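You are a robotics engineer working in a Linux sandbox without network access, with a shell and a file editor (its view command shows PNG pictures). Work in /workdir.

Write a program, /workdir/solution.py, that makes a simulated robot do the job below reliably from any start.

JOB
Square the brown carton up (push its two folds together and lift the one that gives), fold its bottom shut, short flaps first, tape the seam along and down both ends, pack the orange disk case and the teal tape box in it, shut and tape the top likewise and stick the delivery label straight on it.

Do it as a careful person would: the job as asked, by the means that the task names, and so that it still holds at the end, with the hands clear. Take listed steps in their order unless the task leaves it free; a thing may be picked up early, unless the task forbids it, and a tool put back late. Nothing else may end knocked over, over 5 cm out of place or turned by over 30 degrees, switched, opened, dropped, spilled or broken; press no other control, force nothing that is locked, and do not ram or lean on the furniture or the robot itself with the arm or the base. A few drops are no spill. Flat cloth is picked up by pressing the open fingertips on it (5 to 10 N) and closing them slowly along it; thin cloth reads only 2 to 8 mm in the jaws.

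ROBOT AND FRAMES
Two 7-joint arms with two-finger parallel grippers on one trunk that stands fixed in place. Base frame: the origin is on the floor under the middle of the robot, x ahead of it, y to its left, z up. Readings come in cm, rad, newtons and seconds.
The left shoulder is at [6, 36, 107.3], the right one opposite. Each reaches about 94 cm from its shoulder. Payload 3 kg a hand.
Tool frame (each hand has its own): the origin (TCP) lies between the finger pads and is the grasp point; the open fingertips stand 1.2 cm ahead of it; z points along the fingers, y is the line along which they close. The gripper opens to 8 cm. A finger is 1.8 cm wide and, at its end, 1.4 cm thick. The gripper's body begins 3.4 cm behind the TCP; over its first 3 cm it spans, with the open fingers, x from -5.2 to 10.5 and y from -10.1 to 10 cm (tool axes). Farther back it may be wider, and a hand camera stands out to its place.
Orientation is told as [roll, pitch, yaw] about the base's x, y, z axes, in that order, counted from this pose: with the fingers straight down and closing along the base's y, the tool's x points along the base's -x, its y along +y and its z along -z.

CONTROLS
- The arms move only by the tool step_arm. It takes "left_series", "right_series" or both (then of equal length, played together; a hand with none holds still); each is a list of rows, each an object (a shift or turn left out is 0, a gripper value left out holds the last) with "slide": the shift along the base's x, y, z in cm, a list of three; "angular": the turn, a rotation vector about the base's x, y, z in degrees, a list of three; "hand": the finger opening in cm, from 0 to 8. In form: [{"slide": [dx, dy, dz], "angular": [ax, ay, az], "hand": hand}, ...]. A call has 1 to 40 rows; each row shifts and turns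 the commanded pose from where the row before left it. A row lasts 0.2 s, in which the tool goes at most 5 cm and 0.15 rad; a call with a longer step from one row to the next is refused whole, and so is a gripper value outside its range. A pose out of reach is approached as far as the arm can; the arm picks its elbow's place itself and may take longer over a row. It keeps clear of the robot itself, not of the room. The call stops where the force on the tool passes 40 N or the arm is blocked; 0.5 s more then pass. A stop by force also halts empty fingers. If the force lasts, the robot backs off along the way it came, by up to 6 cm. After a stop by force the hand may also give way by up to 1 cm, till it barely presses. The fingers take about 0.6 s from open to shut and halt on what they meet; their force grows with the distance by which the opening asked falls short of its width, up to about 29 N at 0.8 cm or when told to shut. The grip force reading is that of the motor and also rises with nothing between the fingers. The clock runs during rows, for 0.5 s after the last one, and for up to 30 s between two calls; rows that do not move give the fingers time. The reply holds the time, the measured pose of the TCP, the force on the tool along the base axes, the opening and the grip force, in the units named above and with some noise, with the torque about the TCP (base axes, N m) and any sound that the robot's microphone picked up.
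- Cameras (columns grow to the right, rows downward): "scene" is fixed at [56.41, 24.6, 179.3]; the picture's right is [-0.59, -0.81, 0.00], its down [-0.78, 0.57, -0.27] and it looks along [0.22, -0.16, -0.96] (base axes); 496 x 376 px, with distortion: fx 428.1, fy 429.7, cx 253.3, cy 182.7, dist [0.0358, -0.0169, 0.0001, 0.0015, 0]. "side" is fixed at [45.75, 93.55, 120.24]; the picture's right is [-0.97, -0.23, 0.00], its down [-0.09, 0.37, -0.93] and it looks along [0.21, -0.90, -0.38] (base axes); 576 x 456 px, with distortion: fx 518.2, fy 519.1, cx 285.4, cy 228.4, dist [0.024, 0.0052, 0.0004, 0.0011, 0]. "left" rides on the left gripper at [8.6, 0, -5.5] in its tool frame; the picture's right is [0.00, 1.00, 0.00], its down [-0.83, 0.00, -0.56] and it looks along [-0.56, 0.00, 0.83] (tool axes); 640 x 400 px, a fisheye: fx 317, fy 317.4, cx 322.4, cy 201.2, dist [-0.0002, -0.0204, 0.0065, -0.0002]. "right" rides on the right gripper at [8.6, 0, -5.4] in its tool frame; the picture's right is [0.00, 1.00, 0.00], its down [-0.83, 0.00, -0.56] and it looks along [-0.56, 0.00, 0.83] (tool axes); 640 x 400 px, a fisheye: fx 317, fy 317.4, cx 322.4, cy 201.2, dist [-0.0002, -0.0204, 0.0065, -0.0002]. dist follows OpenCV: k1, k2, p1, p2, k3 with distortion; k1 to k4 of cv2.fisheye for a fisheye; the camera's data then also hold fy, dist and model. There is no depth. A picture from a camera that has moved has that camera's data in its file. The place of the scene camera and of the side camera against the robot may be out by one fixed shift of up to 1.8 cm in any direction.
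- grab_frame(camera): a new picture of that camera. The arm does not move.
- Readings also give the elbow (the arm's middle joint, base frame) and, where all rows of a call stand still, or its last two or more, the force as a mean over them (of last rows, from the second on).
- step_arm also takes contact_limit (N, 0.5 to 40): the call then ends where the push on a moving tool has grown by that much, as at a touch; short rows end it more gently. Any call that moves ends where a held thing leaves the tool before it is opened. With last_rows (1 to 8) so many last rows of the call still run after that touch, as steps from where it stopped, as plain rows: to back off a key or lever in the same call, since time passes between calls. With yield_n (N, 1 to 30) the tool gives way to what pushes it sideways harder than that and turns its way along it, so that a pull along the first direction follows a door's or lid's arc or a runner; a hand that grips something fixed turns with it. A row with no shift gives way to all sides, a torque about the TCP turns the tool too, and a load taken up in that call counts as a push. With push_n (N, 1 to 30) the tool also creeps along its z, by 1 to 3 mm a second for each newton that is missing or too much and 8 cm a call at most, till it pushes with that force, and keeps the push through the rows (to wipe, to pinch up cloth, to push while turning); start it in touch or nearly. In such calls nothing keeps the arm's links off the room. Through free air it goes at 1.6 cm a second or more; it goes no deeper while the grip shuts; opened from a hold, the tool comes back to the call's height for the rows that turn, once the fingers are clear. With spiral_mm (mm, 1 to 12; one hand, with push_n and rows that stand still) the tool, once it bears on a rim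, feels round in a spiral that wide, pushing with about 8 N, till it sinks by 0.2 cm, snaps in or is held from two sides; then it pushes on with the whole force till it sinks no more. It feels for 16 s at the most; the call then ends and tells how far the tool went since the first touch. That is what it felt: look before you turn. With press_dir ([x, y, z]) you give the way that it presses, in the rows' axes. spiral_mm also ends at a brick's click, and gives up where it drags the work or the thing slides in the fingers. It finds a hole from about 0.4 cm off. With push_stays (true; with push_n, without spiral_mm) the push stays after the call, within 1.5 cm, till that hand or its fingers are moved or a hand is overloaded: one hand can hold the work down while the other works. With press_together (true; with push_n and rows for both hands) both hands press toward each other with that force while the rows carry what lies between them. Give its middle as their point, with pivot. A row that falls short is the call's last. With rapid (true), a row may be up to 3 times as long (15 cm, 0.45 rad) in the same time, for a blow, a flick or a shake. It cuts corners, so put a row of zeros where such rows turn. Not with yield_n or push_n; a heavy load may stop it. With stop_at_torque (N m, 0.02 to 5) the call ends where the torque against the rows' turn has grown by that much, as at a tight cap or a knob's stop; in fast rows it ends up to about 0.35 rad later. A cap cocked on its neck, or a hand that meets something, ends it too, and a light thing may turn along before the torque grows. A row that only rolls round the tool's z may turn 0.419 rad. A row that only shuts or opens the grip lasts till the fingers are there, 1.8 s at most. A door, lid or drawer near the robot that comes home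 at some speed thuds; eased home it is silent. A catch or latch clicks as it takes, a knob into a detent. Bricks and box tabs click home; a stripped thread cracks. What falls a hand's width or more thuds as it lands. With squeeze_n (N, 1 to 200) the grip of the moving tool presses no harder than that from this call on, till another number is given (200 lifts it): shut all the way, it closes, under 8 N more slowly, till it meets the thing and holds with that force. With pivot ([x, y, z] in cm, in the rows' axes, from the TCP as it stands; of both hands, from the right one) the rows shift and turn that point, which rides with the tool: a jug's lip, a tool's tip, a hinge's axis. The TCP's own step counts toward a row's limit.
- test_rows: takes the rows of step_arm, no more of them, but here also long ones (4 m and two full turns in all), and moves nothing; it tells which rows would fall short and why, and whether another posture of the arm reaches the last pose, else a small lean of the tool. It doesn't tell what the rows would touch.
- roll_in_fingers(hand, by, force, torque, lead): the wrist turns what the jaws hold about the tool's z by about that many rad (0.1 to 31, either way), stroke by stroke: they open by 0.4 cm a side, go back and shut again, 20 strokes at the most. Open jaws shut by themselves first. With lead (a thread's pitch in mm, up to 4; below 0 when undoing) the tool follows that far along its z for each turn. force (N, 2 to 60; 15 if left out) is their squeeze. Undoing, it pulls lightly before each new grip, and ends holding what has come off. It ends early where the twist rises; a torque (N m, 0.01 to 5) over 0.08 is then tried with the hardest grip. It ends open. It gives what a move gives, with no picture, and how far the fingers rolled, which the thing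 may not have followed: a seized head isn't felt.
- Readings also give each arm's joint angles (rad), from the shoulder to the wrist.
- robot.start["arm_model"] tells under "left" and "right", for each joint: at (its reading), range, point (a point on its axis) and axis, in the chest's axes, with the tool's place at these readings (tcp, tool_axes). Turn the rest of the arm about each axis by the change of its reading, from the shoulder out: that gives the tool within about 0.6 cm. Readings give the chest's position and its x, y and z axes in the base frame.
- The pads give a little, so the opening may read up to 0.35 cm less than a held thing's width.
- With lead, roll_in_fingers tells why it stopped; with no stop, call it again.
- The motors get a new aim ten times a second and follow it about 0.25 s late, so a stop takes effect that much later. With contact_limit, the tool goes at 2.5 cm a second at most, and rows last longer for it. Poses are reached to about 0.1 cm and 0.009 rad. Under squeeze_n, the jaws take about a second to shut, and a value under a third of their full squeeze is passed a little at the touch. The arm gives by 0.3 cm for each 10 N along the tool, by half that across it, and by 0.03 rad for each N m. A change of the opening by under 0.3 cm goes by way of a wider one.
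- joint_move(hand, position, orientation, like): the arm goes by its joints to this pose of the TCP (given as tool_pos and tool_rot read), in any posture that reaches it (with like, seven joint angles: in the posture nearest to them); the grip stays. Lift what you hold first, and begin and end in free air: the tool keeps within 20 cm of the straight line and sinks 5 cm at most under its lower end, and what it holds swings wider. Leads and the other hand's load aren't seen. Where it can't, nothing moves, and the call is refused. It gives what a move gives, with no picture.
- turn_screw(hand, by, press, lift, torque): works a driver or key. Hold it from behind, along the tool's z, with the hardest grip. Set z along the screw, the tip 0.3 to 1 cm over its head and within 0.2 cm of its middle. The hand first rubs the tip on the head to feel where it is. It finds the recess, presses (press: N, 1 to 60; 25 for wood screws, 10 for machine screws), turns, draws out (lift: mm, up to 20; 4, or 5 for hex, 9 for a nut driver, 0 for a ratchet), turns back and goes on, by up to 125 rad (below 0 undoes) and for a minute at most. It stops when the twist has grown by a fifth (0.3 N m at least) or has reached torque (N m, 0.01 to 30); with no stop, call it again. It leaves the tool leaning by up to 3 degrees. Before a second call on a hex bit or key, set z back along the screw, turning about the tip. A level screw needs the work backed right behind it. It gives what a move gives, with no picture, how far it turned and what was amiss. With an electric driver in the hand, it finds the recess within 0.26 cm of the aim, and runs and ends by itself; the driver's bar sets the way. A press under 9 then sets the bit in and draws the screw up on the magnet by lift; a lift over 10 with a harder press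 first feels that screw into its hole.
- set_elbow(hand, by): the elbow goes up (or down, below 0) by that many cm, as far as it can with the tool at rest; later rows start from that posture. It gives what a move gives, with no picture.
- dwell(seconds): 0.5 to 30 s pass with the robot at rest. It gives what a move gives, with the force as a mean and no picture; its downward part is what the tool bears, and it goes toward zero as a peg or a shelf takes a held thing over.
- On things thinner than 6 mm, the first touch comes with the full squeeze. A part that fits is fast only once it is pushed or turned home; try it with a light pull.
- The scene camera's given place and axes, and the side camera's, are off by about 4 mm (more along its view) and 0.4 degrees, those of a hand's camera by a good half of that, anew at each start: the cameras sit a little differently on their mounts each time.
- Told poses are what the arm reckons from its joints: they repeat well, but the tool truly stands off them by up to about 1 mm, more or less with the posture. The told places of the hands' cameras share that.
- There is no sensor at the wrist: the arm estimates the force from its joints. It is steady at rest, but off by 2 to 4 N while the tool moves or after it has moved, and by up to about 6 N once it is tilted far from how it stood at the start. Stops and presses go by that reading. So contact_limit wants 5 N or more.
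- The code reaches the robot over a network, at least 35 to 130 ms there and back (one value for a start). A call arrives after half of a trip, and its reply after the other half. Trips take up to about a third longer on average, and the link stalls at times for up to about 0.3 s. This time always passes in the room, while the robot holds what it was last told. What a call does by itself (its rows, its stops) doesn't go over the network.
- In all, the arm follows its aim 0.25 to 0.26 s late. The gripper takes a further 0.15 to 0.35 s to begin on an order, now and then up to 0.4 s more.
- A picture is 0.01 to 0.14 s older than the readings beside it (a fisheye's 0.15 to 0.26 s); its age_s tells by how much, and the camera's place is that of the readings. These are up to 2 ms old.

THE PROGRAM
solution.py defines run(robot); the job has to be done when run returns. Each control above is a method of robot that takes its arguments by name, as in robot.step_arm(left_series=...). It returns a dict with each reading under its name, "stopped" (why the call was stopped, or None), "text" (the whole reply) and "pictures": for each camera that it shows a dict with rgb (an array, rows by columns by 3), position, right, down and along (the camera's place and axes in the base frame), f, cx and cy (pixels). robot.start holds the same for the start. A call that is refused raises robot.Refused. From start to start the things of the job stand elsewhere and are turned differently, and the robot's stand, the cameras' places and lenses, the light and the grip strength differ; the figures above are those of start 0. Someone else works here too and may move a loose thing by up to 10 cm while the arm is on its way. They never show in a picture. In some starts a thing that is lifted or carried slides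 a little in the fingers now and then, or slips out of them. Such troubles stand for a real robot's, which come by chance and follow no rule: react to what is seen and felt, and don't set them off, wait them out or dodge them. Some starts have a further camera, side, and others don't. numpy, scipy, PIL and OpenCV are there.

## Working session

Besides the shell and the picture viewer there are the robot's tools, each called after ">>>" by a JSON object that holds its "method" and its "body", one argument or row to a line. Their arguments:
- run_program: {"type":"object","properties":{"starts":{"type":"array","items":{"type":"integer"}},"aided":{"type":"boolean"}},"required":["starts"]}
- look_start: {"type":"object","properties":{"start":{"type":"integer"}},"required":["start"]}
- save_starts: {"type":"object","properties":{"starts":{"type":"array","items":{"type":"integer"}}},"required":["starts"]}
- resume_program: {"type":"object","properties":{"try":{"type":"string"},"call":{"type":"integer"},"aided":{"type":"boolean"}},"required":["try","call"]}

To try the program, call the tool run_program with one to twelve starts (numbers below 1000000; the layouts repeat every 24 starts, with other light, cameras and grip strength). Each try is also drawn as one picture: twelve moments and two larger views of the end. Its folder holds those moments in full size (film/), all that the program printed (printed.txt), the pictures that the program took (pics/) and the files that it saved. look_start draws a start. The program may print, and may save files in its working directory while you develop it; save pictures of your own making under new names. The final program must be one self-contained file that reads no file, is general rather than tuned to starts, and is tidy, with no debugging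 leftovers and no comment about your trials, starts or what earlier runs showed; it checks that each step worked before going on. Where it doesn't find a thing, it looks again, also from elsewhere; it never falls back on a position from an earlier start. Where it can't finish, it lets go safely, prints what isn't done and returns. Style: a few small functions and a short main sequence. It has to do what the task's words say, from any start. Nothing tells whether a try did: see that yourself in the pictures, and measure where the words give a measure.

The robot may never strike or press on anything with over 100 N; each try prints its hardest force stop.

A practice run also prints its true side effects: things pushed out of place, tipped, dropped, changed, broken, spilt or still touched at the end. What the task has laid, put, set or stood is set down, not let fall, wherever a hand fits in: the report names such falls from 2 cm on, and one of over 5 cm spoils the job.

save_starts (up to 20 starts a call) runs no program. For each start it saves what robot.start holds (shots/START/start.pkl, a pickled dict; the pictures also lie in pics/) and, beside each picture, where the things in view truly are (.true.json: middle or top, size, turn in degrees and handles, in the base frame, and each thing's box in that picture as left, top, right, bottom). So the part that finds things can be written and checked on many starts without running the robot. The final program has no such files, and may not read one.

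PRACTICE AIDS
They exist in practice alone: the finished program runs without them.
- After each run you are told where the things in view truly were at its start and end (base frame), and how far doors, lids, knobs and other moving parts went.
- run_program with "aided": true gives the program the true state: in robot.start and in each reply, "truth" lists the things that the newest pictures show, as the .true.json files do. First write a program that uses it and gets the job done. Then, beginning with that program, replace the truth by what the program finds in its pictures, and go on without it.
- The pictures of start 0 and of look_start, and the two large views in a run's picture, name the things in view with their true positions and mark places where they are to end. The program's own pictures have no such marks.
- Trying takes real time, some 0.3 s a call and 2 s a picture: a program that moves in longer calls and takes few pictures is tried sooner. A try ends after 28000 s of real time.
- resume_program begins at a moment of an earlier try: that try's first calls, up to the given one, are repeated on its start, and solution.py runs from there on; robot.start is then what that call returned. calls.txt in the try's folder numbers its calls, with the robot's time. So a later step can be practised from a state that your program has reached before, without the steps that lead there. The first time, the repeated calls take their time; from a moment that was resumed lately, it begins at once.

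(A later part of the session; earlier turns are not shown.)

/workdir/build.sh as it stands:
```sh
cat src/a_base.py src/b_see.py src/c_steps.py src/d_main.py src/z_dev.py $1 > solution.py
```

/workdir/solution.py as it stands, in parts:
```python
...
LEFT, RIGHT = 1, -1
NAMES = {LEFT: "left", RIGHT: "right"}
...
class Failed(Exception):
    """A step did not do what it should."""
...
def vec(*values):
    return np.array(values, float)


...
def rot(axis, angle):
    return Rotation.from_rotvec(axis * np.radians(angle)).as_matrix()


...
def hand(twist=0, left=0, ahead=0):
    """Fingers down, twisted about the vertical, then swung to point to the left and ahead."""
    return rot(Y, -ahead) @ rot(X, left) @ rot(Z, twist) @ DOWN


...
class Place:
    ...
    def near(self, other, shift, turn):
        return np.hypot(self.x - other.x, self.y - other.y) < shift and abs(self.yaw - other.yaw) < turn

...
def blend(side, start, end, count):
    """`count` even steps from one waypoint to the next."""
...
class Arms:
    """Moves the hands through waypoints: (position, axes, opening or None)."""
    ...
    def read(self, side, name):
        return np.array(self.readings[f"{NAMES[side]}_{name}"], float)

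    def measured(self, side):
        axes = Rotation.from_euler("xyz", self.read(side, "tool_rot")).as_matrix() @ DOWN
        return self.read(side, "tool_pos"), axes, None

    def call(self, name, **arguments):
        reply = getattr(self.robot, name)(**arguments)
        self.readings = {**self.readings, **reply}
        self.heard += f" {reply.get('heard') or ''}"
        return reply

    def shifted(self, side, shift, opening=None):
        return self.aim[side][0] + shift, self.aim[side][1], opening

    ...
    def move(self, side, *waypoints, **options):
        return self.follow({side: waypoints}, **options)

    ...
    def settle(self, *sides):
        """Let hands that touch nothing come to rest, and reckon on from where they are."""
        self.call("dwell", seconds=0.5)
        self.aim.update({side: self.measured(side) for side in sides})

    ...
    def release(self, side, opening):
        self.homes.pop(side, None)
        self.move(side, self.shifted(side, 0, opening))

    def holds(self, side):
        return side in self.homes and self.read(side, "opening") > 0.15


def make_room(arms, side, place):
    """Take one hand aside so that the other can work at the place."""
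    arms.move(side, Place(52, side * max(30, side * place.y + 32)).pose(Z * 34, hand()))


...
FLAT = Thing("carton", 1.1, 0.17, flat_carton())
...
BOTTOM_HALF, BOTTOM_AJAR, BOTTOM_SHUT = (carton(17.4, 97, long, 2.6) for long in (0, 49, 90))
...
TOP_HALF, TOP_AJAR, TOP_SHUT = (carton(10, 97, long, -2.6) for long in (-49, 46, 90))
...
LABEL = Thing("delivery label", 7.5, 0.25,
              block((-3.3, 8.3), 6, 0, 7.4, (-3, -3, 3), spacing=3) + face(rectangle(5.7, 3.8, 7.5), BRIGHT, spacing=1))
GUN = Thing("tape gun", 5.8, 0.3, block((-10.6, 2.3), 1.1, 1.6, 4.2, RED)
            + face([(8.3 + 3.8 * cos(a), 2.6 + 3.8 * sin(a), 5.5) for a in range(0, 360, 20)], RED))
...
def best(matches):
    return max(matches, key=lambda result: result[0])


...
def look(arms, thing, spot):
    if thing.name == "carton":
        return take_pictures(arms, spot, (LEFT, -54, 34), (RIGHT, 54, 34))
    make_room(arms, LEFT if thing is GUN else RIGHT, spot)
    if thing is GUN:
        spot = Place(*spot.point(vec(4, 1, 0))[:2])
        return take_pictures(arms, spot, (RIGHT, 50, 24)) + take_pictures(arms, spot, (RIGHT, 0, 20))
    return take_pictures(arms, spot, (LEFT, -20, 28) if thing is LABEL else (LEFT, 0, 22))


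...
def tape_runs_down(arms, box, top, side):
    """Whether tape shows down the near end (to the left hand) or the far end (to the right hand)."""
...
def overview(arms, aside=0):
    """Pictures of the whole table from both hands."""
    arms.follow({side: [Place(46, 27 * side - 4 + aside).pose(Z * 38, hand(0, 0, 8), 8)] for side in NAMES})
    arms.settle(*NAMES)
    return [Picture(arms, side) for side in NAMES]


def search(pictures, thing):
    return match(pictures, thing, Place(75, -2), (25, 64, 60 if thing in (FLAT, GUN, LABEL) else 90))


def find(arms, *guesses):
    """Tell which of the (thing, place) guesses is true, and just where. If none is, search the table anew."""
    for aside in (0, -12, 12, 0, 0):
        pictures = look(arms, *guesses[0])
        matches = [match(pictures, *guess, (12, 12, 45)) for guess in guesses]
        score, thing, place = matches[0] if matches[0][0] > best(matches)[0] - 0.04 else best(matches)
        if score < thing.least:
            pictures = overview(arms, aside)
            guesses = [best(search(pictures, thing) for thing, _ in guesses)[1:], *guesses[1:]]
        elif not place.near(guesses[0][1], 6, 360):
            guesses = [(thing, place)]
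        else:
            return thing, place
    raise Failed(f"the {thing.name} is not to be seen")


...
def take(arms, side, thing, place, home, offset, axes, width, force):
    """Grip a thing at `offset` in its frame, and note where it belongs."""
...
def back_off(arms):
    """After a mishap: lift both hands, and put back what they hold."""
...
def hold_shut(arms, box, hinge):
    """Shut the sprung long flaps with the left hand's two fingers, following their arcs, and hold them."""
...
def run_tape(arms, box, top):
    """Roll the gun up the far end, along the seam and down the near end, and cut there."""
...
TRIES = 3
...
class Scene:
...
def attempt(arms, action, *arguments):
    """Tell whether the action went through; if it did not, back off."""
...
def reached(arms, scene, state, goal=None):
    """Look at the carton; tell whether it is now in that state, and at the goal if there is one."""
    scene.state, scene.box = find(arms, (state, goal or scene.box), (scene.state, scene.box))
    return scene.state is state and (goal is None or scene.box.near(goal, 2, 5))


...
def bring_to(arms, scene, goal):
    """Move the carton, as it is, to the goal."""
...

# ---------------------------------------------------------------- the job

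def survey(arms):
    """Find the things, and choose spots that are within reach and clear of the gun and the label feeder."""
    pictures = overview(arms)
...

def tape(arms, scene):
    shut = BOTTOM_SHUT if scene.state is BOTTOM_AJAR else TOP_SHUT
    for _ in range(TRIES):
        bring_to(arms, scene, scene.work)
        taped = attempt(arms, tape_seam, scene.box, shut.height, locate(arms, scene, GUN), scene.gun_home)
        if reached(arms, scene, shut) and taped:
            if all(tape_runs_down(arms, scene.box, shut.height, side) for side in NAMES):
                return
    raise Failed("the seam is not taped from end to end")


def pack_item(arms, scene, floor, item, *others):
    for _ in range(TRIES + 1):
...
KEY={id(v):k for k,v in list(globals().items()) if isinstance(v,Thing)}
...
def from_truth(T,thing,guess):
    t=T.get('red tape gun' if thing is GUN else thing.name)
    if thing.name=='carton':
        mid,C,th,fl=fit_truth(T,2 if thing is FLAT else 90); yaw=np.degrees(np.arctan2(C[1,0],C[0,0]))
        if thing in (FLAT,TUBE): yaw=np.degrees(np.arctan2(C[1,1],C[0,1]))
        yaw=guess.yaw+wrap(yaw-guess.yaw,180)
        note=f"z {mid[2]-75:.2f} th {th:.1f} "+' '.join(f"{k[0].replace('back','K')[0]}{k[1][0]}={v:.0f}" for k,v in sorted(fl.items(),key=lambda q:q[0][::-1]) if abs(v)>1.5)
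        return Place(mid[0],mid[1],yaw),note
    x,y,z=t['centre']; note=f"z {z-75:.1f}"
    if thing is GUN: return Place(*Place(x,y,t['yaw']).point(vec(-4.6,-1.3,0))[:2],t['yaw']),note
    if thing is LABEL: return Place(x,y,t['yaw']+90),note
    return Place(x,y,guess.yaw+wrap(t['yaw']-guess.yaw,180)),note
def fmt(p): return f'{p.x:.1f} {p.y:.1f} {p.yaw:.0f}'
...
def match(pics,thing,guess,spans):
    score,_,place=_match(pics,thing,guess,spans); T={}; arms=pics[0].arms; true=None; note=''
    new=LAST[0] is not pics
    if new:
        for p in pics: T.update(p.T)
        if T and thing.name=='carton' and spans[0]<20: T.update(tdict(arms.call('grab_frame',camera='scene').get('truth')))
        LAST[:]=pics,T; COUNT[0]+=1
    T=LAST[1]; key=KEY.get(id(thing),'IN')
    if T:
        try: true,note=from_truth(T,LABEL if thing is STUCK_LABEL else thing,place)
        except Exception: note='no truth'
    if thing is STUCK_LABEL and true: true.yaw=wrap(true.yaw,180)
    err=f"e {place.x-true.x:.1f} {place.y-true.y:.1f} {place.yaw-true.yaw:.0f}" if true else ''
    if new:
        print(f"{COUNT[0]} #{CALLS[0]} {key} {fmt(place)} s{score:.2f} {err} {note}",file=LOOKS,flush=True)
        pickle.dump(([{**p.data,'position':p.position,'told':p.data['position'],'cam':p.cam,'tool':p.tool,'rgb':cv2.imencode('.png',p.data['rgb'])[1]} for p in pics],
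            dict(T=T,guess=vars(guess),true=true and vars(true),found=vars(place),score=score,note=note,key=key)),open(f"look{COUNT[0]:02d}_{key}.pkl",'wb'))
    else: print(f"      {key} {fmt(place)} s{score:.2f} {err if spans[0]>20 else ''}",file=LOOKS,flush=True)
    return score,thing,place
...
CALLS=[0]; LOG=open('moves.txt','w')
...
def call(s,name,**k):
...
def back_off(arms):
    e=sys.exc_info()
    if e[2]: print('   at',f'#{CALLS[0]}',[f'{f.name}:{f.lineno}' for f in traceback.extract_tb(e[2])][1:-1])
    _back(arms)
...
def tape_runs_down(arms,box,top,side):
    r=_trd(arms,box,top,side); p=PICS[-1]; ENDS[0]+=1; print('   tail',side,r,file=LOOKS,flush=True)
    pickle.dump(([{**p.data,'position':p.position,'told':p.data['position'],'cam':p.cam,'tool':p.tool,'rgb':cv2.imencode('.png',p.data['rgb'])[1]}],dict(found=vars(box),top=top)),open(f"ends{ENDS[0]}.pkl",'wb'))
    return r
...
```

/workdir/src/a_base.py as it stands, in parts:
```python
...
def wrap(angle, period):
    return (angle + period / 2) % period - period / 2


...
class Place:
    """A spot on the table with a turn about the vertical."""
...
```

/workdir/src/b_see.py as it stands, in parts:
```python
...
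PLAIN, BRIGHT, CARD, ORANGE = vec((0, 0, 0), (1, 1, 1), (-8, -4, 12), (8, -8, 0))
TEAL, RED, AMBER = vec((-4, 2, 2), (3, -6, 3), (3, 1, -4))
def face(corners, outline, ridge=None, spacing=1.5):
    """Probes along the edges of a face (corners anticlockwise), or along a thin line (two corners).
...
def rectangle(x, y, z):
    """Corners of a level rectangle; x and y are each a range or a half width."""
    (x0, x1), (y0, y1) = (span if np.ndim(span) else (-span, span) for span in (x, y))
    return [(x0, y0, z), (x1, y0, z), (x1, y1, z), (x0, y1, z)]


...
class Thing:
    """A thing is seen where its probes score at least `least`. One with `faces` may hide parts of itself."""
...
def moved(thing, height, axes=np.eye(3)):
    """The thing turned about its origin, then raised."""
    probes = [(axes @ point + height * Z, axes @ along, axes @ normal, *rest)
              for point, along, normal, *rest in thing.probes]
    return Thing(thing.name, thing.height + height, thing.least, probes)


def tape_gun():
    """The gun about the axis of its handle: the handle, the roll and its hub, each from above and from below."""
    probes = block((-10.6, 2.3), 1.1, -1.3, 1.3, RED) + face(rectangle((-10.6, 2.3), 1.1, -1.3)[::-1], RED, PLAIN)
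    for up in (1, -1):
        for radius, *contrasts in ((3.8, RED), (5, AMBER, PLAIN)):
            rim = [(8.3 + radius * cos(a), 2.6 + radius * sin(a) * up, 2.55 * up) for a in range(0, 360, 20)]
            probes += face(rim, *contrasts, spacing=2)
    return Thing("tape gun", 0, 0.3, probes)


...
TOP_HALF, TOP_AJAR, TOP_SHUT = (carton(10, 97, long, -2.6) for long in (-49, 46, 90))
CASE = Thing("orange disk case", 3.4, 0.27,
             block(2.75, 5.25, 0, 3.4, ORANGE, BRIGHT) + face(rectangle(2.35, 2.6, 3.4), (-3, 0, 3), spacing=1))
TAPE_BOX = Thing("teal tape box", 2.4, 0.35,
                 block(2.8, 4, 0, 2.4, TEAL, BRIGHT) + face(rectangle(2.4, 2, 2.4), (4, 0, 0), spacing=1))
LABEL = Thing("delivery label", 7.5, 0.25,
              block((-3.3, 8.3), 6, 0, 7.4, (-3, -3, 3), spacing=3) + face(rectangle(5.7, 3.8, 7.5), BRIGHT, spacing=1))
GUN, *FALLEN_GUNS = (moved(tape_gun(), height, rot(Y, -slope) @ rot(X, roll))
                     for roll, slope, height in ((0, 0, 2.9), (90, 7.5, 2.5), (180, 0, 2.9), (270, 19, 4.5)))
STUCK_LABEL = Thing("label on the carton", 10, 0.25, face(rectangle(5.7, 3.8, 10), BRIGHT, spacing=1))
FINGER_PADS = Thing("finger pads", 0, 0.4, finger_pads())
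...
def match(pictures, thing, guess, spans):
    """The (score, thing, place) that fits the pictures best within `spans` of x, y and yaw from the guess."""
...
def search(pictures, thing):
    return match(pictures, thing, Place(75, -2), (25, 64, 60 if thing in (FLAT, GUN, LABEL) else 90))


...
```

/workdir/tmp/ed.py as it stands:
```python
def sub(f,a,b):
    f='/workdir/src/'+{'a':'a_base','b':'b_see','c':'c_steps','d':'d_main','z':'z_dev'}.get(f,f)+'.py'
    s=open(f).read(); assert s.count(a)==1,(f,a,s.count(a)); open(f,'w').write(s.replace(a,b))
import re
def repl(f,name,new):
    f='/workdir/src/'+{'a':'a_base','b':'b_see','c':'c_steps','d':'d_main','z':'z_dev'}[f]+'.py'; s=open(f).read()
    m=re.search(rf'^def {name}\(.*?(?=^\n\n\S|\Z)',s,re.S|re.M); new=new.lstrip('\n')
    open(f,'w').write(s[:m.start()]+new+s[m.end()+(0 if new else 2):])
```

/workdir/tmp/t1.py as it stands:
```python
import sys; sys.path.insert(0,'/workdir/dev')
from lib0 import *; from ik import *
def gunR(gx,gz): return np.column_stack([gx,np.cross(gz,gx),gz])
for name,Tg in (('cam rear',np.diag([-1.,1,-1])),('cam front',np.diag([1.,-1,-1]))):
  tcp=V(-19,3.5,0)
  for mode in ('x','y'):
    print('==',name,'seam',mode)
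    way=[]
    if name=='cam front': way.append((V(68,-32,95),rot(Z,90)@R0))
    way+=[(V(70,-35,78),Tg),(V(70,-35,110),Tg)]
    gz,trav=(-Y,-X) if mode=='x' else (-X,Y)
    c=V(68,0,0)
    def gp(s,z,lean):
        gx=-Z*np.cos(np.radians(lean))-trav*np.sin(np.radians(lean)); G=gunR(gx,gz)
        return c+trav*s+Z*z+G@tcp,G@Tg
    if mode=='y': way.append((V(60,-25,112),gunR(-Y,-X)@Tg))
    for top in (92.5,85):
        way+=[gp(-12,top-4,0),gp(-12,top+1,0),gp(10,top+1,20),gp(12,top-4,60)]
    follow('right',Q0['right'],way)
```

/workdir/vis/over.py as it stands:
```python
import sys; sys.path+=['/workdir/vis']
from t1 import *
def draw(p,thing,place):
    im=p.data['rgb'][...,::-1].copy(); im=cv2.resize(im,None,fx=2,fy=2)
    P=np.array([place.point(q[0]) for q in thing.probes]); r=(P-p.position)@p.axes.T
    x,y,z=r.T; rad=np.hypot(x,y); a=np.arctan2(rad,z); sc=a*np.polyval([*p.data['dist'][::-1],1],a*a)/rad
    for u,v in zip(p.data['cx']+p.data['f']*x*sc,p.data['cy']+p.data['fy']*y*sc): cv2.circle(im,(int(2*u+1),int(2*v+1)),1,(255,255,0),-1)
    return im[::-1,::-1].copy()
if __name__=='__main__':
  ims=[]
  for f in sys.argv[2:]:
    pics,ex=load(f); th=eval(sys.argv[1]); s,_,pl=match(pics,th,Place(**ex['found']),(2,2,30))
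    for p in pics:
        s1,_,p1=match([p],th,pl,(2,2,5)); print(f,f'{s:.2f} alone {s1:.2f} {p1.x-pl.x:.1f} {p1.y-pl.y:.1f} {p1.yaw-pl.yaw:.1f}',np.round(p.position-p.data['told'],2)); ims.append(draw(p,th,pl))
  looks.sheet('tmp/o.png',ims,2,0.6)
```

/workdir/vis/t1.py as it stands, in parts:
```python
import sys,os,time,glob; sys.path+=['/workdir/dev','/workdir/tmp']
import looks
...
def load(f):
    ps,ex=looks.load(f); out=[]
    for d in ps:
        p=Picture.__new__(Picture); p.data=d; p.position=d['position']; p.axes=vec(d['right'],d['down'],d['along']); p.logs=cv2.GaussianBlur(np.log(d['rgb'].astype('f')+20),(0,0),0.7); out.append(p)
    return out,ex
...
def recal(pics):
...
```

```bash
cd /workdir; cat > tmp/e1.py <<'EOF'
import sys; sys.path+=['/workdir/tmp']
from ed import *
repl('b','block','''
def block(x, y, bottom, top, outline, lid=None, spacing=1.5):
    """Probes of a block. `lid` gives the two contrasts of its top face where they are not those of its walls."""
    low, high = rectangle(x, y, bottom), rectangle(x, y, top)
    walls = (face([low[k - 1], low[k], high[k], high[k - 1]], outline, PLAIN, spacing) for k in range(4))
    return sum(walls, face(high, *(lid or (outline, PLAIN)), spacing))
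''')
sub('b','''CASE = Thing("orange disk case", 3.4, 0.27,
             block(2.75, 5.25, 0, 3.4, ORANGE, BRIGHT) + face(rectangle(2.35, 2.6, 3.4), (-3, 0, 3), spacing=1))
TAPE_BOX = Thing("teal tape box", 2.4, 0.35,
                 block(2.8, 4, 0, 2.4, TEAL, BRIGHT) + face(rectangle(2.4, 2, 2.4), (4, 0, 0), spacing=1))
''','''CASE = Thing("orange disk case", 3.4, 0.36, block(2.75, 5.25, 0, 3.4, ORANGE, (PLAIN, BRIGHT))
             + face(rectangle(2.35, 2.6, 3.4), (-3, 0, 3), spacing=1))
TAPE_BOX = Thing("teal tape box", 2.4, 0.35, block(2.8, 4, 0, 2.4, TEAL, (TEAL, BRIGHT))
                 + face(rectangle(2.4, 2, 2.4), (4, 0, 0), spacing=1))
''')
EOF
python3 tmp/e1.py; cat > vis/case2.py <<'EOF'
import sys,re; sys.path+=['/workdir/vis']
from t1 import *
from multiprocessing import Pool
def one(d):
    fs=sorted(glob.glob(d+'/look*.pkl'),key=lambda f:int(f.split('look')[-1].split('_')[0])); s=d[5:]
    pics,ex=load(fs[0]); recal(pics); g=Place(**load([f for f in fs if 'CASE' in f][0])[1]['found'])
    sc,_,p=search(pics,CASE); s+=f' ov {sc:.2f} {p.x-g.x:4.1f} {p.y-g.y:4.1f} {wrap(p.yaw-g.yaw,180):3.0f} | in'
    for f in [f for f in fs if '_IN' in f]:
        pics,ex=load(f); recal(pics); b=Place(**ex['guess'])
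        sc,_,p=match(pics,moved(CASE,.35),b,(8,5,90)); s+=f' {sc:.2f} ({p.x-b.x:.1f} {p.y-b.y:.1f} {wrap(p.yaw-b.yaw,180):.0f})'
    return s
if __name__=='__main__':
    for l in Pool(2).imap(one,sys.argv[1:]): print(l)
EOF
time python3 vis/case2.py runs/048_* runs/051_*
```

```text
048_start24 ov 0.51  0.0 -0.3  -1 | in 0.71 (0.0 0.7 1) 0.40 (-0.2 -0.8 3)
048_start35 ov 0.60 -0.1 -0.2   0 | in 0.67 (0.2 1.0 -4) 0.66 (0.2 1.0 -3) 0.42 (2.2 -1.2 89)
048_start37 ov 0.57 -0.1 -0.2   1 | in 0.70 (-0.1 0.8 -1) 0.39 (2.3 -1.0 89)
048_start38 ov 0.64 -0.1  0.0  -1 | in 0.70 (0.1 1.0 0) 0.40 (2.6 -0.7 86)
048_start39 ov 0.56 -0.1 -0.4  -1 | in 0.72 (0.0 0.9 0) 0.39 (2.3 2.8 -88)
048_start40 ov 0.54 -0.1 -0.0  -2 | in 0.73 (-0.3 0.9 1) 0.40 (-0.3 -0.6 3)
048_start41 ov 0.58 -0.2 -0.2   0 | in 0.71 (-0.1 0.9 0) 0.38 (2.3 -1.0 90)
048_start42 ov 0.52 -0.2 -0.3   1 | in 0.68 (0.0 0.7 0) 0.41 (-0.3 -0.7 3)
048_start44 ov 0.60 -0.1 -0.3  -1 | in 0.73 (-0.1 1.8 0) 0.40 (2.4 -0.9 88)
048_start45 ov 0.52 -0.3 -0.1  -1 | in 0.71 (-0.0 0.9 1) 0.40 (-0.2 -0.5 2)
048_start46 ov 0.54 -0.1 -0.3   0 | in 0.74 (0.0 1.1 -1) 0.38 (-0.2 -0.6 0)
048_start47 ov 0.57 -0.1  0.0   1 | in 0.70 (-0.1 1.0 -1) 0.37 (2.3 -1.1 -86)
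051_start48 ov 0.48 -0.1  0.1   6 | in 0.72 (-0.1 1.0 1) 0.42 (-0.2 -1.0 3)
051_start49 ov 0.57 -0.1 -0.2   0 | in 0.71 (0.2 1.0 0) 0.41 (-0.2 -0.5 1)
051_start50 ov 0.51 -0.1 -0.2  -0 | in 0.73 (-0.2 1.0 1) 0.38 (2.1 -1.3 -86)
051_start51 ov 0.48 -0.2 -0.4  -7 | in 0.66 (-0.2 0.7 0) 0.36 (2.3 -0.9 89)
051_start52 ov 0.58  0.1 -0.1   2 | in 0.72 (-0.1 1.0 1) 0.38 (-0.2 -0.6 3)
051_start53 ov 0.61  0.0 -0.1  -1 | in 0.65 (-0.1 1.0 -1) 0.36 (-0.2 -0.7 2)
051_start54 ov 0.56  0.1 -0.2  -1 | in
051_start55 ov 0.52 -0.2 -0.1  -5 | in 0.74 (0.0 0.6 -1) 0.43 (-0.3 -0.7 1)
051_start56 ov 0.62 -0.1  0.0  -1 | in 0.72 (-0.1 1.1 1) 0.38 (-0.2 -0.6 2)
051_start57 ov 0.53 -0.2 -0.1  -1 | in 0.70 (0.1 1.0 -1) 0.40 (2.4 -0.9 -89)
051_start58 ov 0.55 -0.2 -0.1   0 | in 0.13 (4.1 -0.7 3) 0.72 (-0.2 0.9 1) 0.33 (2.2 3.0 -86)
051_start59 ov 0.62 -0.1  0.0   1 | in 0.73 (-0.1 1.1 1) 0.39 (-0.2 -0.8 3)
real	0m50.997s
user	1m7.639s
sys	0m5.595s
```

```bash
cd /workdir; for r in 052 053 054; do echo == $r; cut -c1-200 runs/${r}_start56/printed.txt; done; for s in 51 54 58; do echo == $s; grep -B2 -A3 "left the tool" runs/051_start$s/moves.txt | cut -c1-220; done; cat runs/051_start54/printed.txt; tail -22 runs/051_start54/looks.txt
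```

```text
== 052
0 gone None
== 053
0 A ([71.4, -48.9, 77.9], -6.0, 0, [61.9, -49.5, 77.9])
    stopped in row 2 (right hand): the force on the tool passed 
   at #4 ['move:152']
1 A ([71.4, -48.8, 77.9], -6.0, 0, [61.9, -49.5, 77.9])
    stopped in row 5 (right hand): the force on the tool passed 
   at #9 ['move:152']
2 A ([71.8, -49.1, 77.9], -5.0, 0, [62.4, -50.0, 77.9])
    stopped in row 5 (right hand): the force on the tool passed 
   at #14 ['move:152']
3 A ([72.0, -49.3, 77.9], -5.0, 0, [62.6, -50.2, 77.9])
    stopped in row 5 (right hand): the force on the tool passed 
   at #19 ['move:152']
4 A ([72.3, -49.5, 77.9], -5.0, 0, [62.9, -50.5, 77.9])
    stopped in row 5 (right hand): the force on the tool passed 
   at #24 ['move:152']
5 A ([72.7, -49.7, 77.9], -3.0, 0, [63.3, -51.0, 77.9])
    stopped in row 5 (right hand): the force on the tool passed 
   at #29 ['move:152']
6 A ([72.9, -49.9, 77.9], -3.0, 0, [63.5, -51.2, 77.9])
    stopped in row 5 (right hand): the force on the tool passed 
   at #34 ['move:152']
7 A ([73.3, -50.2, 77.9], -1.0, 0, [63.9, -51.7, 77.9])
    stopped in row 5 (right hand): the force on the tool passed 
   at #39 ['move:152']
8 A ([73.6, -50.6, 77.9], -1.0, 0, [64.2, -52.2, 77.9])
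    stopped in row 5 (right hand): the force on the tool passed 
   at #44 ['move:152']
9 A ([74.0, -50.8, 77.9], 1.0, 0, [64.7, -52.7, 77.9])
    stopped in row 5 (right hand): the force on the tool passed 
   at #49 ['move:152']
10 A ([74.5, -51.1, 77.9], 2.0, 0, [65.2, -53.2, 77.9])
    stopped in row 12 (right hand): the force on the tool passed
   at #53 ['move:152']
11 A ([74.5, -51.1, 77.9], 2.0, 0, [65.2, -53.2, 77.9])
    stopped in row 5 (right hand): the force on the tool passed 
   at #58 ['move:152']
12 A ([74.8, -51.5, 77.9], 3.0, 0, [65.6, -53.6, 77.9])
    stopped in row 5 (right hand): the force on the tool passed 
   at #63 ['move:152']
13 A ([75.1, -51.7, 77.9], 3.0, 0, [65.9, -54.0, 77.9])
    stopped in row 5 (right hand): the force on the tool passed 
   at #68 ['move:152']
   REACH back_off 491 ['left hand out of reach, approached as far as the arm can: row 1 (row 1: the arm is stretched; short by 1.4 cm and 0.0 rad)']
14 A ([75.5, -52.0, 77.9], 4.0, 0, [66.3, -54.4, 77.9])
    stopped in row 5 (right hand): the force on the tool passed 
   at #73 ['move:152']
   REACH back_off 491 ['left hand out of reach, approached as far as the arm can: row 1 (row 1: the arm is stretched; short by 1.5 cm and 0.0 rad)']
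15 A ([76.0, -52.3, 77.9], 6.0, 0, [66.9, -55.0, 77.9])
    stopped in row 5 (right hand): the force on the tool passed 
   at #78 ['move:152']
   REACH back_off 491 ['left hand out of reach, approached as far as the arm can: row 1 (row 1: the arm is stretched; short by 1.5 cm and 0.0 rad)']
16 A ([76.5, -52.6, 77.9], 7.0, 0, [67.4, -55.4, 77.9])
    stopped in row 5 (right hand): the force on the tool passed 
   at #83 ['move:152']
   REACH back_off 491 ['left hand out of reach, approached as far as the arm can: row 1 (row 1: the arm is stretched; short by 1.5 cm and 0.0 rad)']
17 A ([76.8, -52.8, 77.9], 7.0, 0, [67.8, -55.6, 77.9])
    stopped in row 5 (right hand): the force on the tool passed 
   at #88 ['move:152']
   REACH back_off 491 ['left hand out of reach, approached as far as the arm can: row 1 (row 1: the arm is stretched; short by 1.5 cm and 0.0 rad)']
18 A ([77.1, -52.8, 77.9], 7.0, 0, [68.0, -55.7, 77.9])
    stopped in row 5 (right hand): the force on the tool passed 
   at #93 ['move:152']
   REACH back_off 491 ['left hand out of reach, approached as far as the arm can: row 1 (row 1: the arm is stretched; short by 1.5 cm and 0.0 rad)']
19 A ([77.3, -52.8, 77.9], 6.0, 0, [68.2, -55.6, 77.9])
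    stopped in row 5 (right hand): the force on the tool passed 
   at #98 ['move:152']
   REACH back_off 491 ['left hand out of reach, approached as far as the arm can: row 1 (row 1: the arm is stretched; short by 1.5 cm and 0.0 rad)']
20 A ([77.7, -53.2, 77.9], 7.0, 0, [68.6, -56.1, 77.9])
    stopped in row 2 (right hand): the force on the tool passed 
   at #103 ['move:152']
   REACH back_off 491 ['left hand out of reach, approached as far as the arm can: row 1 (row 1: the arm is stretched; short by 1.5 cm and 0.0 rad)']
21 A ([77.7, -53.2, 77.9], 7.0, 0, [68.6, -56.0, 77.9])
    stopped in row 5 (right hand): the force on the tool passed 
   at #108 ['move:152']
   REACH back_off 491 ['left hand out of reach, approached as far as the arm can: row 1 (row 1: the arm is stretched; short by 1.5 cm and 0.0 rad)']
22 A ([78.0, -53.4, 77.9], 8.0, 0, [69.0, -56.4, 77.9])
    stopped in row 5 (right hand): the force on the tool passed 
   at #113 ['move:152']
   REACH back_off 491 ['left hand out of reach, approached as far as the arm can: row 1 (row 1: the arm is stretched; short by 1.5 cm and 0.0 rad)']
23 A ([78.5, -53.6, 77.9], 9.0, 0, [69.5, -56.7, 77.9])
    stopped in row 5 (right hand): the force on the tool passed 
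   at #118 ['move:152']
   REACH back_off 491 ['left hand out of reach, approached as far as the arm can: row 1 (row 1: the arm is stretched; short by 1.5 cm and 0.0 rad)']
24 A ([78.9, -53.9, 77.9], 9.0, 0, [69.9, -57.1, 77.9])
    stopped in row 2 (right hand): the force on the tool passed 
   at #123 ['move:152']
   REACH back_off 491 ['left hand out of reach, approached as far as the arm can: row 1 (row 1: the arm is stretched; short by 1.5 cm and 0.0 rad)']
25 A ([78.9, -53.9, 77.9], 9.0, 0, [69.9, -57.1, 77.9])
    stopped in row 2 (right hand): the force on the tool passed 
   at #128 ['move:152']
   REACH back_off 491 ['left hand out of reach, approached as far as the arm can: row 1 (row 1: the arm is stretched; short by 1.5 cm and 0.0 rad)']
26 A ([78.9, -53.9, 77.9], 9.0, 0, [69.9, -57.1, 77.9])
    stopped in row 5 (right hand): the force on the tool passed 
   at #133 ['move:152']
   REACH back_off 491 ['left hand out of reach, approached as far as the arm can: row 1 (row 1: the arm is stretched; short by 1.5 cm and 0.0 rad)']
27 gone None
== 054
0 A ([71.4, -48.9, 77.9], -6.0, 0, [61.9, -49.5, 77.9])
   from [ 73.02 -34.86  97.96] 1 gone None
== 51
#181 hold_shut:626 t398.5 | l p[57.46 -7.26 95.07] F[0.2 -0.1 6.0] o3.99 g0 | r p[68.27 -42.21 89.96] F[-0.3 -0.7 -5.3] o2.2 g30  
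#182 hold_shut:627 t400.3 | l p[57.47 -7.33 93.84] F[-1.0 2.0 15.9] o3.92 g0 | r p[68.25 -42.19 89.98] F[1.0 0.4 -6.3] o2.2 g30  
#183 run_tape:665 t403.4 | l p[57.46 -7.41 94.13] F[-1.4 2.0 6.9] o3.99 g0 | r p[75.43 -32.23 101.1] F[-0.5 0.8 0.7] o0.0 g24  stopped in row 13 (right hand): the held thing left the tool; the commanded pose is now the m
#184 back_off:491 t404.9 | l p[57.46 -7.41 94.15] F[0.3 1.4 5.7] o3.99 g0 | r p[75.38 -32.24 107.02] F[0.4 -0.5 -0.8] o0.0 g23  
#185 back_off:491 t407.3 | l p[57.47 -7.38 106.7] F[0.7 1.6 0.5] o3.99 g0 | r p[75.4 -32.23 106.99] F[0.4 0.9 1.0] o0.0 g23  
#186 take_pictures:384 t411.4 | l p[55.07 6.87 108.66] F[0.3 1.1 0.0] o8.01 g0 | r p[55.11 -21.35 108.99] F[0.0 0.5 0.2] o7.98 g0  
== 54
#122 take:470 t301.8 | l p[51.99 29.97 109.02] F[0.5 -0.6 -0.9] o7.99 g0 | r p[73.11 -60.11 78.07] F[0.6 -1.0 1.2] o2.2 g43  
#123 tape_seam:693 t304.6 | l p[51.99 29.97 109.02] F[1.5 -3.4 -0.7] o7.99 g0 | r p[68.23 -42.33 90.02] F[0.3 -4.3 2.6] o0.0 g33 thud 
#124 hold_shut:623 t305.6 | l p[52.24 28.2 108.93] F[-0.9 -1.1 -0.5] o7.99 g0 | r p[68.21 -42.35 90.06] F[-0.9 1.0 2.5] o0.0 g33  stopped in row 2 (right hand): the held thing left the tool; the commanded pose is now the
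#125 back_off:491 t308.2 | l p[52.25 28.37 108.89] F[1.6 -1.6 -0.2] o7.99 g0 | r p[68.21 -42.36 104.03] F[-0.6 -1.1 -0.8] o0.0 g33  
#126 back_off:491 t309.3 | l p[52.24 28.36 111.96] F[2.1 -1.6 -0.6] o7.99 g0 | r p[68.22 -42.34 104.0] F[1.1 -1.1 0.1] o0.0 g33  
#127 take_pictures:384 t312.1 | l p[54.94 6.91 108.99] F[-0.4 -1.9 0.0] o7.99 g0 | r p[54.91 -21.41 108.92] F[1.3 -0.5 -1.2] o7.96 g0  
== 58
#126 hold_shut:626 t298.8 | l p[56.98 -7.79 95.16] F[0.2 -2.0 6.3] o3.98 g0 | r p[67.63 -42.66 90.02] F[1.8 1.5 -5.4] o2.18 g40  
#127 hold_shut:627 t300.7 | l p[56.98 -7.86 93.74] F[-1.9 -0.8 13.1] o3.92 g0 | r p[67.61 -42.66 90.03] F[0.6 -0.4 -3.7] o2.18 g40  
#128 run_tape:665 t304.2 | l p[56.99 -7.86 93.98] F[-0.6 -2.1 6.1] o3.95 g0 | r p[76.0 -30.86 103.01] F[-0.3 5.6 0.0] o0.0 g31  stopped in row 15 (right hand): the held thing left the tool; the commanded pose is now the 
#129 back_off:491 t305.5 | l p[56.99 -7.86 93.99] F[-0.5 -1.3 6.8] o3.95 g0 | r p[75.93 -30.84 107.04] F[-0.2 2.7 -1.1] o0.0 g31  
#130 back_off:491 t307.9 | l p[56.98 -7.84 106.82] F[-0.6 -0.5 -0.4] o3.98 g0 | r p[75.96 -30.84 107.01] F[1.0 4.8 0.9] o0.0 g31  
#131 take_pictures:384 t312.4 | l p[54.3 6.35 108.73] F[-1.2 -1.4 1.2] o7.98 g0 | r p[54.32 -21.69 109.03] F[0.1 1.5 -0.5] o7.98 g0  
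--
#238 take:469 t542.9 | l p[59.98 23.65 77.84] F[-0.3 -0.5 3.4] o7.98 g0 | r p[51.98 -42.43 109.05] F[1.0 -0.6 -1.4] o8.01 g0  
#239 take:470 t544.9 | l p[59.97 23.64 77.86] F[-0.3 -0.5 4.2] o5.49 g25 | r p[51.98 -42.43 109.05] F[-0.5 0.1 0.2] o8.01 g0  
#240 put_in:706 t547.4 | l p[60.85 18.02 96.06] F[-0.8 -0.7 -0.1] o2.49 g0 | r p[51.92 -42.61 109.0] F[1.0 -0.5 -0.1] o8.01 g0 thud stopped in row 9 (left hand): the held thing left the tool; the commanded pose is now th
#241 back_off:491 t548.4 | l p[60.92 18.22 96.02] F[-0.3 -0.2 0.6] o0.0 g0 | r p[51.93 -42.42 112.05] F[1.9 -0.8 0.1] o8.01 g0  
#242 back_off:491 t550.7 | l p[60.84 18.27 107.0] F[-0.6 0.1 -0.2] o0.0 g0 | r p[51.96 -42.43 112.06] F[2.1 -0.1 -1.3] o8.01 g0  
#243 take_pictures:384 t553.9 | l p[54.79 6.82 109.05] F[-1.0 0.3 0.3] o8.01 g0 | r p[54.86 -21.46 108.98] F[2.1 1.3 -0.7] o8.01 g0  
tape_seam: stopped in row 2 (right hand): the held thing left the tool; the commanded pose is now the measured one
   at #124 ['tape_seam:694', 'hold_shut:623', 'move:152']
Stopped: the tape gun is not to be seen. Not done: tape the bottom, pack the case and the tape box, fold the top shut, tape the top, stick the label on.
   at #185 ['tape:877', 'locate:780']
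12 #81 STOOD 65.1 -7.2 -90 s0.75  
      TUBE 64.2 -7.1 1 s0.39 
13 #89 BOTTOM_HALF 63.4 -8.9 -90 s0.69  
      STOOD 63.3 -9.1 -90 s0.66 
14 #101 BOTTOM_HALF 65.3 -7.1 0 s0.65  
      BOTTOM_HALF 59.6 -4.8 -89 s0.41 
15 #110 BOTTOM_AJAR 65.2 -7.3 -0 s0.68  
      BOTTOM_HALF 65.1 -7.3 0 s0.55 
16 #117 GUN 72.1 -60.2 6 s0.63  
17 #120 GUN 72.0 -60.1 6 s0.66  
18 #130 BOTTOM_SHUT 65.1 -7.2 0 s0.58  
      BOTTOM_AJAR 65.2 -7.3 -0 s0.68 
19 #137 GUN 58.9 -48.1 5 s0.20  
20 #141 GUN 64.1 -45.8 -0 s0.20  
21 #148 GUN 63.9 -44.9 32 s0.14  
22 #152 GUN 64.1 -45.5 8 s0.20  
23 #159 GUN 63.7 -44.5 34 s0.15  
24 #163 GUN 63.7 -45.0 19 s0.17  
25 #170 GUN 63.8 -44.7 26 s0.18  
26 #174 GUN 64.0 -45.9 1 s0.20  
27 #181 GUN 63.9 -44.9 32 s0.15  
28 #185 GUN 64.0 -45.5 2 s0.21  
```

```bash
cd /workdir; cat > tmp/e1.py <<'EOF'
import sys; sys.path+=['/workdir/tmp']
from ed import *
sub('b','''GUN, *FALLEN_GUNS = (moved(tape_gun(), height, rot(Y, -slope) @ rot(X, roll))
                     for roll, slope, height in ((0, 0, 2.9), (90, 7.5, 2.5), (180, 0, 2.9), (270, 19, 4.5)))
''','''GUN, GUN_ROLL_UP, GUN_ON_BACK, GUN_ROLL_DOWN = GUN_POSES = [
    moved(tape_gun(), height, rot(Y, -slope) @ rot(X, roll))
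    for roll, slope, height in ((0, 0, 2.9), (90, 7.5, 2.5), (180, 0, 2.9), (270, 19, 4.5))]
''')
sub('b','Thing("tape gun", 0, 0.3, probes)','Thing("tape gun", 0, 0.4, probes)')
sub('b','''    make_room(arms, LEFT if thing is GUN else RIGHT, spot)
    if thing is GUN:
''','''    make_room(arms, LEFT if thing in GUN_POSES else RIGHT, spot)
    if thing in GUN_POSES:
''')
repl('b','search','''
def search(pictures, thing):
    turn = 180 if thing in GUN_POSES else 60 if thing in (FLAT, LABEL) else 90
    return match(pictures, thing, Place(75, -2), (25, 64, turn))
''')
repl('b','find','''
def find(arms, *guesses):
    """Tell which of the (thing, place) guesses is true, and just where. If none is, search the table anew."""
    for aside in (0, -12, 12, 0, 0):
        pictures = look(arms, *guesses[0])
        matches = [match(pictures, *guess, (12, 12, 45)) for guess in guesses]
        score, thing, place = matches[0] if matches[0][0] > best(matches)[0] - 0.04 else best(matches)
        if score < thing.least:
            pictures = overview(arms, aside)
            _, _, place = best(search(pictures, other) for other, _ in guesses)
        elif place.near(guesses[0][1], 6, 360):
            return thing, place
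        guesses = [(other, place) for other, _ in guesses]
    raise Failed(f"the {thing.name} is not to be seen")
''')
repl('c','tape_seam','''
def take_gun(arms, gun, home):
    take(arms, RIGHT, GUN, gun, home, vec(1, 0, 3.1), hand(), 2.2, 200)
    arms.move(RIGHT, arms.shifted(RIGHT, Z * 10), step=3)


def tape_seam(arms, box, top, gun, home):
    take_gun(arms, gun, home)
    arms.move(RIGHT, Place(box.x + 3, box.y - 35).pose(Z * 15, hand()), step=3)
    hold_shut(arms, box, top - 0.2)
    run_tape(arms, box, top)


def topple_gun(arms, gun, side):
    """Push a gun that stands on its edge over to that side."""
    def pose(y, height, opening=None):
        return gun.pose(vec(8, side * y, height), hand(0, 0, 25), opening)

    arms.move(RIGHT, pose(-6, 24, 0), pose(-6, 9.5))
    arms.move(RIGHT, pose(4, 9.5), step=0.6)
    arms.move(RIGHT, pose(4, 24))


def stand_gun_up(arms, gun, spot):
    """Take a gun that lies on its back and stand it on its roll at the spot."""
    def pose(y, height, roll):
        return spot.pose(vec(-2.7, y, height), hand(0, roll))

    take(arms, RIGHT, GUN_ON_BACK, gun, spot, vec(-2.7, 0, 3.1), hand(), 2.2, 200)
    arms.move(RIGHT, arms.shifted(RIGHT, Z * 10), pose(0, 13, 0), pose(0, 13, 75), step=3)
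    arms.move(RIGHT, pose(0, 9.6, 75), step=0.5, contact_limit=8)
    arms.release(RIGHT, 6)
    arms.move(RIGHT, pose(-9, 11, 75), step=1)
    arms.move(RIGHT, pose(-9, 26, 0))
''')
repl('d','tape','''
def tape(arms, scene):
    shut = BOTTOM_SHUT if scene.state is BOTTOM_AJAR else TOP_SHUT
    for _ in range(TRIES):
        bring_to(arms, scene, scene.work)
        taped = attempt(arms, tape_seam, scene.box, shut.height, lay_gun_flat(arms, scene), scene.gun_home)
        put_gun_away(arms, scene)
        if reached(arms, scene, shut) and taped:
            if all(tape_runs_down(arms, scene.box, shut.height, side) for side in NAMES):
                return
    raise Failed("the seam is not taped from end to end")
''')
sub('d','''

# ---------------------------------------------------------------- the job
''','''

def lay_gun_flat(arms, scene):
    """Tell where the gun lies. If it has fallen on its edge or on its back, turn it over first."""
    for _ in range(TRIES + 2):
        pose, gun = find(arms, *[(pose, scene.places[GUN]) for pose in GUN_POSES])
        scene.places[GUN] = gun
        if pose is GUN:
            return gun
        if pose is GUN_ON_BACK:
            scene.places[GUN] = Place(scene.work.x, scene.work.y - 35)
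            attempt(arms, stand_gun_up, gun, scene.places[GUN])
        else:
            attempt(arms, topple_gun, gun, LEFT if pose is GUN_ROLL_UP else RIGHT)
    raise Failed("the tape gun would not lie flat")


def put_gun_away(arms, scene):
    """Leave the gun where it was found, also if it has slipped out of the fingers."""
    for _ in range(TRIES + 1):
        if arms.holds(RIGHT):
            attempt(arms, put_back, RIGHT)
        scene.places[GUN] = scene.gun_home
        if lay_gun_flat(arms, scene).near(scene.gun_home, 3, 15):
            return
        attempt(arms, take_gun, scene.places[GUN], scene.gun_home)
    raise Failed("the tape gun is not back in its place")


# ---------------------------------------------------------------- the job
''')
sub('z',"T.get('red tape gun' if thing is GUN else thing.name)","T.get('red tape gun' if thing in GUN_POSES else thing.name)")
EOF
python3 tmp/e1.py; cat > ex/g2.py <<'EOF'
def dropit(arms,box,top,share):
    def roller(x, z, lean, y=0):
        gun = rot(Y, 90 - lean) @ rot(X, 90)
        return box.pose(vec(x, y, top + z) - gun @ vec(17.65, -3.5, -0.2), gun @ hand())
    W=[arms.aim[RIGHT], Place(box.x + 3, box.y - 35).pose(Z * 15, hand()),roller(13.6, 2, 0, -15),roller(13.6,-2,0)]
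    P=[]
    for a,b,n in zip(W,W[1:],(6,22,6)): P+=blend(RIGHT,a,b,n)
    k=int(share*(len(P)-6))+1
    with suppress(Failed):
        arms.move(RIGHT,*P[:k],step=3.9,turn=8); print('   from',k,arms.read(RIGHT,'tool_pos'))
        arms.move(RIGHT,*[(p[0],p[1],2.6) for p in P[k:k+6]],step=3.9,turn=8)
    arms.call('dwell',seconds=1.5); arms.settle(RIGHT); arms.move(RIGHT,arms.shifted(RIGHT,0,8)); arms.homes.clear(); back_off(arms)
_find=find
def find(arms,*g):
    t,p=_find(arms,*g); print('  found',f'#{CALLS[0]}',KEY[id(t)],fmt(p),flush=True); return t,p
def run(robot):
    arms=Arms(robot); box=Place(65,-7); home=Place(*HOME)
    scene=Scene(box,box,[],home,BOTTOM_AJAR,box,{GUN:home})
    try:
        put_gun_away(arms,scene)
        for share in SHARES:
            take_gun(arms,scene.places[GUN],home); dropit(arms,box,17.4,share); put_gun_away(arms,scene)
    except Failed as e: print('FAILED',e)
EOF
sh build.sh ex/g2.py; echo "HOME=(72.1,-60.2,6); SHARES=[0.55,0.3]" >> solution.py; grep -n '^12[5-9]\|^13[01]' runs/051_start54/calls.txt | cut -c1-100
```

```text
125:125 308.2 s step_arm
126:126 309.3 s step_arm
127:127 312.1 s step_arm
128:128 313.3 s dwell
129:129 313.4 s grab_frame
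130:130 313.5 s grab_frame
131:131 318.9 s step_arm
```

>>> {"method": "resume_program", "body": {
  "try": "051_start54",
  "call": 126
}}

```text
start 54: the program ran to its end; ended at 597 s after 86 calls; force stops 0; side effects: none; picture: runs/055_start54/film.png
truly, at the start (base frame, cm): brown carton middle [63.7, -25.6, 75.2], turned -90.0 degrees; orange disk case middle [63.6, -2.3, 76.7], turned -152.0 degrees; brown carton inside top [59.5, -25.6, 82.8], turned -90.0 degrees; teal tape box middle [78.0, 4.1, 76.2], turned -118.0 degrees; delivery label middle [89.6, -5.3, 82.5], turned -70.0 degrees; brown carton back bottom flap middle [55.2, -40.7, 76.1], turned to 0.0 degrees (shut 90.0, open 0.0); brown carton right bottom flap middle [55.6, -43.7, 75.4], turned to -0.0 degrees (shut 90.0, open 0.0); brown carton back wall middle [63.8, -40.6, 76.1], turned to 178.0 degrees (shut 90.0, open 0.0); brown carton front bottom flap middle [55.1, -25.7, 75.2], turned to 0.0 degrees (shut 90.0, open 0.0); brown carton right wall middle [63.9, -43.6, 75.4], turned to 2.0 degrees (shut 90.0, open 0.0); brown carton left bottom flap middle [55.4, -22.7, 75.8], turned to 0.0 degrees (shut 90.0, open 0.0); brown carton left wall middle [63.7, -22.6, 75.8], turned to 2.0 degrees (shut 90.0, open 0.0); brown carton back top flap middle [72.5, -40.5, 76.1], turned to 0.0 degrees (shut 90.0, open 0.0); brown carton right top flap middle [72.1, -43.5, 75.4], turned to -0.0 degrees (shut 90.0, open 0.0); brown carton front top flap middle [72.4, -25.5, 75.2], turned to 0.0 degrees (shut 90.0, open 0.0); brown carton left top flap middle [71.9, -22.5, 75.8], turned to 0.0 degrees (shut 90.0, open 0.0)
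truly, at the end (base frame, cm): brown carton middle [64.8, -14.8, 87.4], turned 0.0 degrees; orange disk case middle [59.7, 34.1, 76.7], turned 90.0 degrees; brown carton inside top [64.8, -7.1, 91.6], turned 0.0 degrees; teal tape box middle [60.0, 23.9, 76.2], turned -90.0 degrees; delivery label middle [89.6, -5.3, 82.5], turned -70.0 degrees; brown carton front bottom flap middle [64.8, -11.9, 94.7], turned to 50.1 degrees (shut 90.0, open 0.0); brown carton left bottom flap middle [58.2, -7.3, 91.4], turned to 96.8 degrees (shut 90.0, open 0.0); red tape gun middle [57.9, -32.5, 79.6], turned 79.0 degrees; brown carton left wall middle [54.4, -7.2, 87.4], turned to 87.4 degrees (shut 90.0, open 0.0); brown carton back bottom flap middle [65.4, -2.4, 94.7], turned to 49.4 degrees (shut 90.0, open 0.0); brown carton back wall middle [65.4, 0.5, 87.4], turned to 92.6 degrees (shut 90.0, open 0.0); brown carton right bottom flap middle [72.0, -7.0, 91.3], turned to 98.0 degrees (shut 90.0, open 0.0); brown carton left top flap middle [54.4, -7.2, 79.2], turned to -0.0 degrees (shut 90.0, open 0.0); brown carton front top flap middle [64.8, -14.8, 78.8], turned to 1.0 degrees (shut 90.0, open 0.0)
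truly, parts that move: brown carton back bottom flap turns from 90 (shut) to 0 (open) degrees: 0 at the start, 0 to 85.8 on the way, 49.4 at the end; brown carton right bottom flap turns from 90 (shut) to 0 (open) degrees: -0 at the start, -0 to 164.8 on the way, 98 at the end; brown carton back wall turns from 90 (shut) to 0 (open) degrees: 178 at the start, 45 to 178 on the way, 92.6 at the end; brown carton front bottom flap turns from 90 (shut) to 0 (open) degrees: 0 at the start, -2 to 86.9 on the way, 50.1 at the end; brown carton right wall turns from 90 (shut) to 0 (open) degrees: 2 at the start, 2 to 135 on the way, 87.4 at the end; brown carton left bottom flap turns from 90 (shut) to 0 (open) degrees: 0 at the start, 0 to 162.7 on the way, 96.8 at the end; brown carton left wall turns from 90 (shut) to 0 (open) degrees: 2 at the start, 2 to 135 on the way, 87.4 at the end; brown carton back top flap turns from 90 (shut) to 0 (open) degrees: 0 at the start, 0 to 1.4 on the way, 1.1 at the end
  found #18 GUN_ROLL_UP 64.2 -45.2 25
  found #28 GUN_ROLL_UP 61.7 -40.2 52
FAILED the tape gun is not to be seen
```

```bash
cd /workdir; cat runs/055_start54/looks.txt | grep -v '^      ' | head -30; grep -E 'topple' runs/055_start54/moves.txt | sed -E 's/\| l p[^|]*//' | cut -c1-200; python3 vis/over.py GUN_ROLL_UP runs/055_start54/look0[3458]*.pkl
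```

```text
1 #7 GUN 64.5 -46.2 16 s0.19  
2 #11 GUN 56.1 -48.3 -157 s0.18  
3 #18 GUN 63.7 -44.7 27 s0.18  
4 #28 GUN 61.3 -40.1 53 s0.19  
5 #38 GUN 57.1 -36.3 76 s0.20  
6 #42 GUN 55.7 -41.8 77 s0.16  
7 #49 GUN 57.3 -36.1 71 s0.21  
8 #53 GUN 56.7 -37.2 79 s0.19  
9 #60 GUN 57.3 -36.2 71 s0.20  
10 #64 GUN 57.7 -49.1 87 s0.13  
11 #71 GUN 57.3 -35.9 71 s0.20  
12 #75 GUN 55.7 -41.8 77 s0.16  
13 #82 GUN 57.2 -36.2 69 s0.20  
14 #86 GUN 55.7 -42.0 77 s0.16  
#19 topple_gun:728 t371.9 | r p[73.99 -47.27 84.51] F[1.4 0.6 4.2] o0.0 g33  
#20 topple_gun:729 t375.9 | r p[69.73 -38.32 84.51] F[0.7 0.8 1.7] o0.0 g33  
#21 topple_gun:730 t377.3 | r p[69.69 -38.39 98.87] F[0.3 -1.1 3.1] o0.0 g34  
#29 topple_gun:728 t392.1 | r p[71.4 -37.46 84.54] F[0.5 -0.5 1.9] o0.0 g33  
#30 topple_gun:729 t396.1 | r p[63.59 -31.43 84.52] F[1.9 -1.6 2.1] o0.0 g34  
#31 topple_gun:730 t397.5 | r p[63.59 -31.42 98.96] F[1.5 -0.4 1.3] o0.0 g34  
runs/055_start54/look03_GUN.pkl 0.45 alone 0.52 -0.1 0.0 0.0 [-0.19 -0.16  0.16]
runs/055_start54/look03_GUN.pkl 0.45 alone 0.37 -0.1 -0.1 0.0 [-0.18 -0.02  0.09]
runs/055_start54/look04_GUN.pkl 0.41 alone 0.43 0.1 0.2 0.0 [-0.16 -0.17  0.12]
runs/055_start54/look04_GUN.pkl 0.41 alone 0.40 0.1 0.0 0.3 [-0.16  0.    0.09]
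runs/055_start54/look05_GUN.pkl 0.33 alone 0.34 0.1 0.0 -5.5 [-0.15 -0.19  0.12]
runs/055_start54/look05_GUN.pkl 0.33 alone 0.36 0.0 0.0 0.5 [-0.15 -0.02  0.11]
runs/055_start54/look08_GUN.pkl 0.30 alone 0.25 0.1 -0.2 -1.3 [ 0.34 -0.29 -0.24]
runs/055_start54/look08_GUN.pkl 0.30 alone 0.36 -0.1 0.0 0.0 [-0.14 -0.04  0.11]
```

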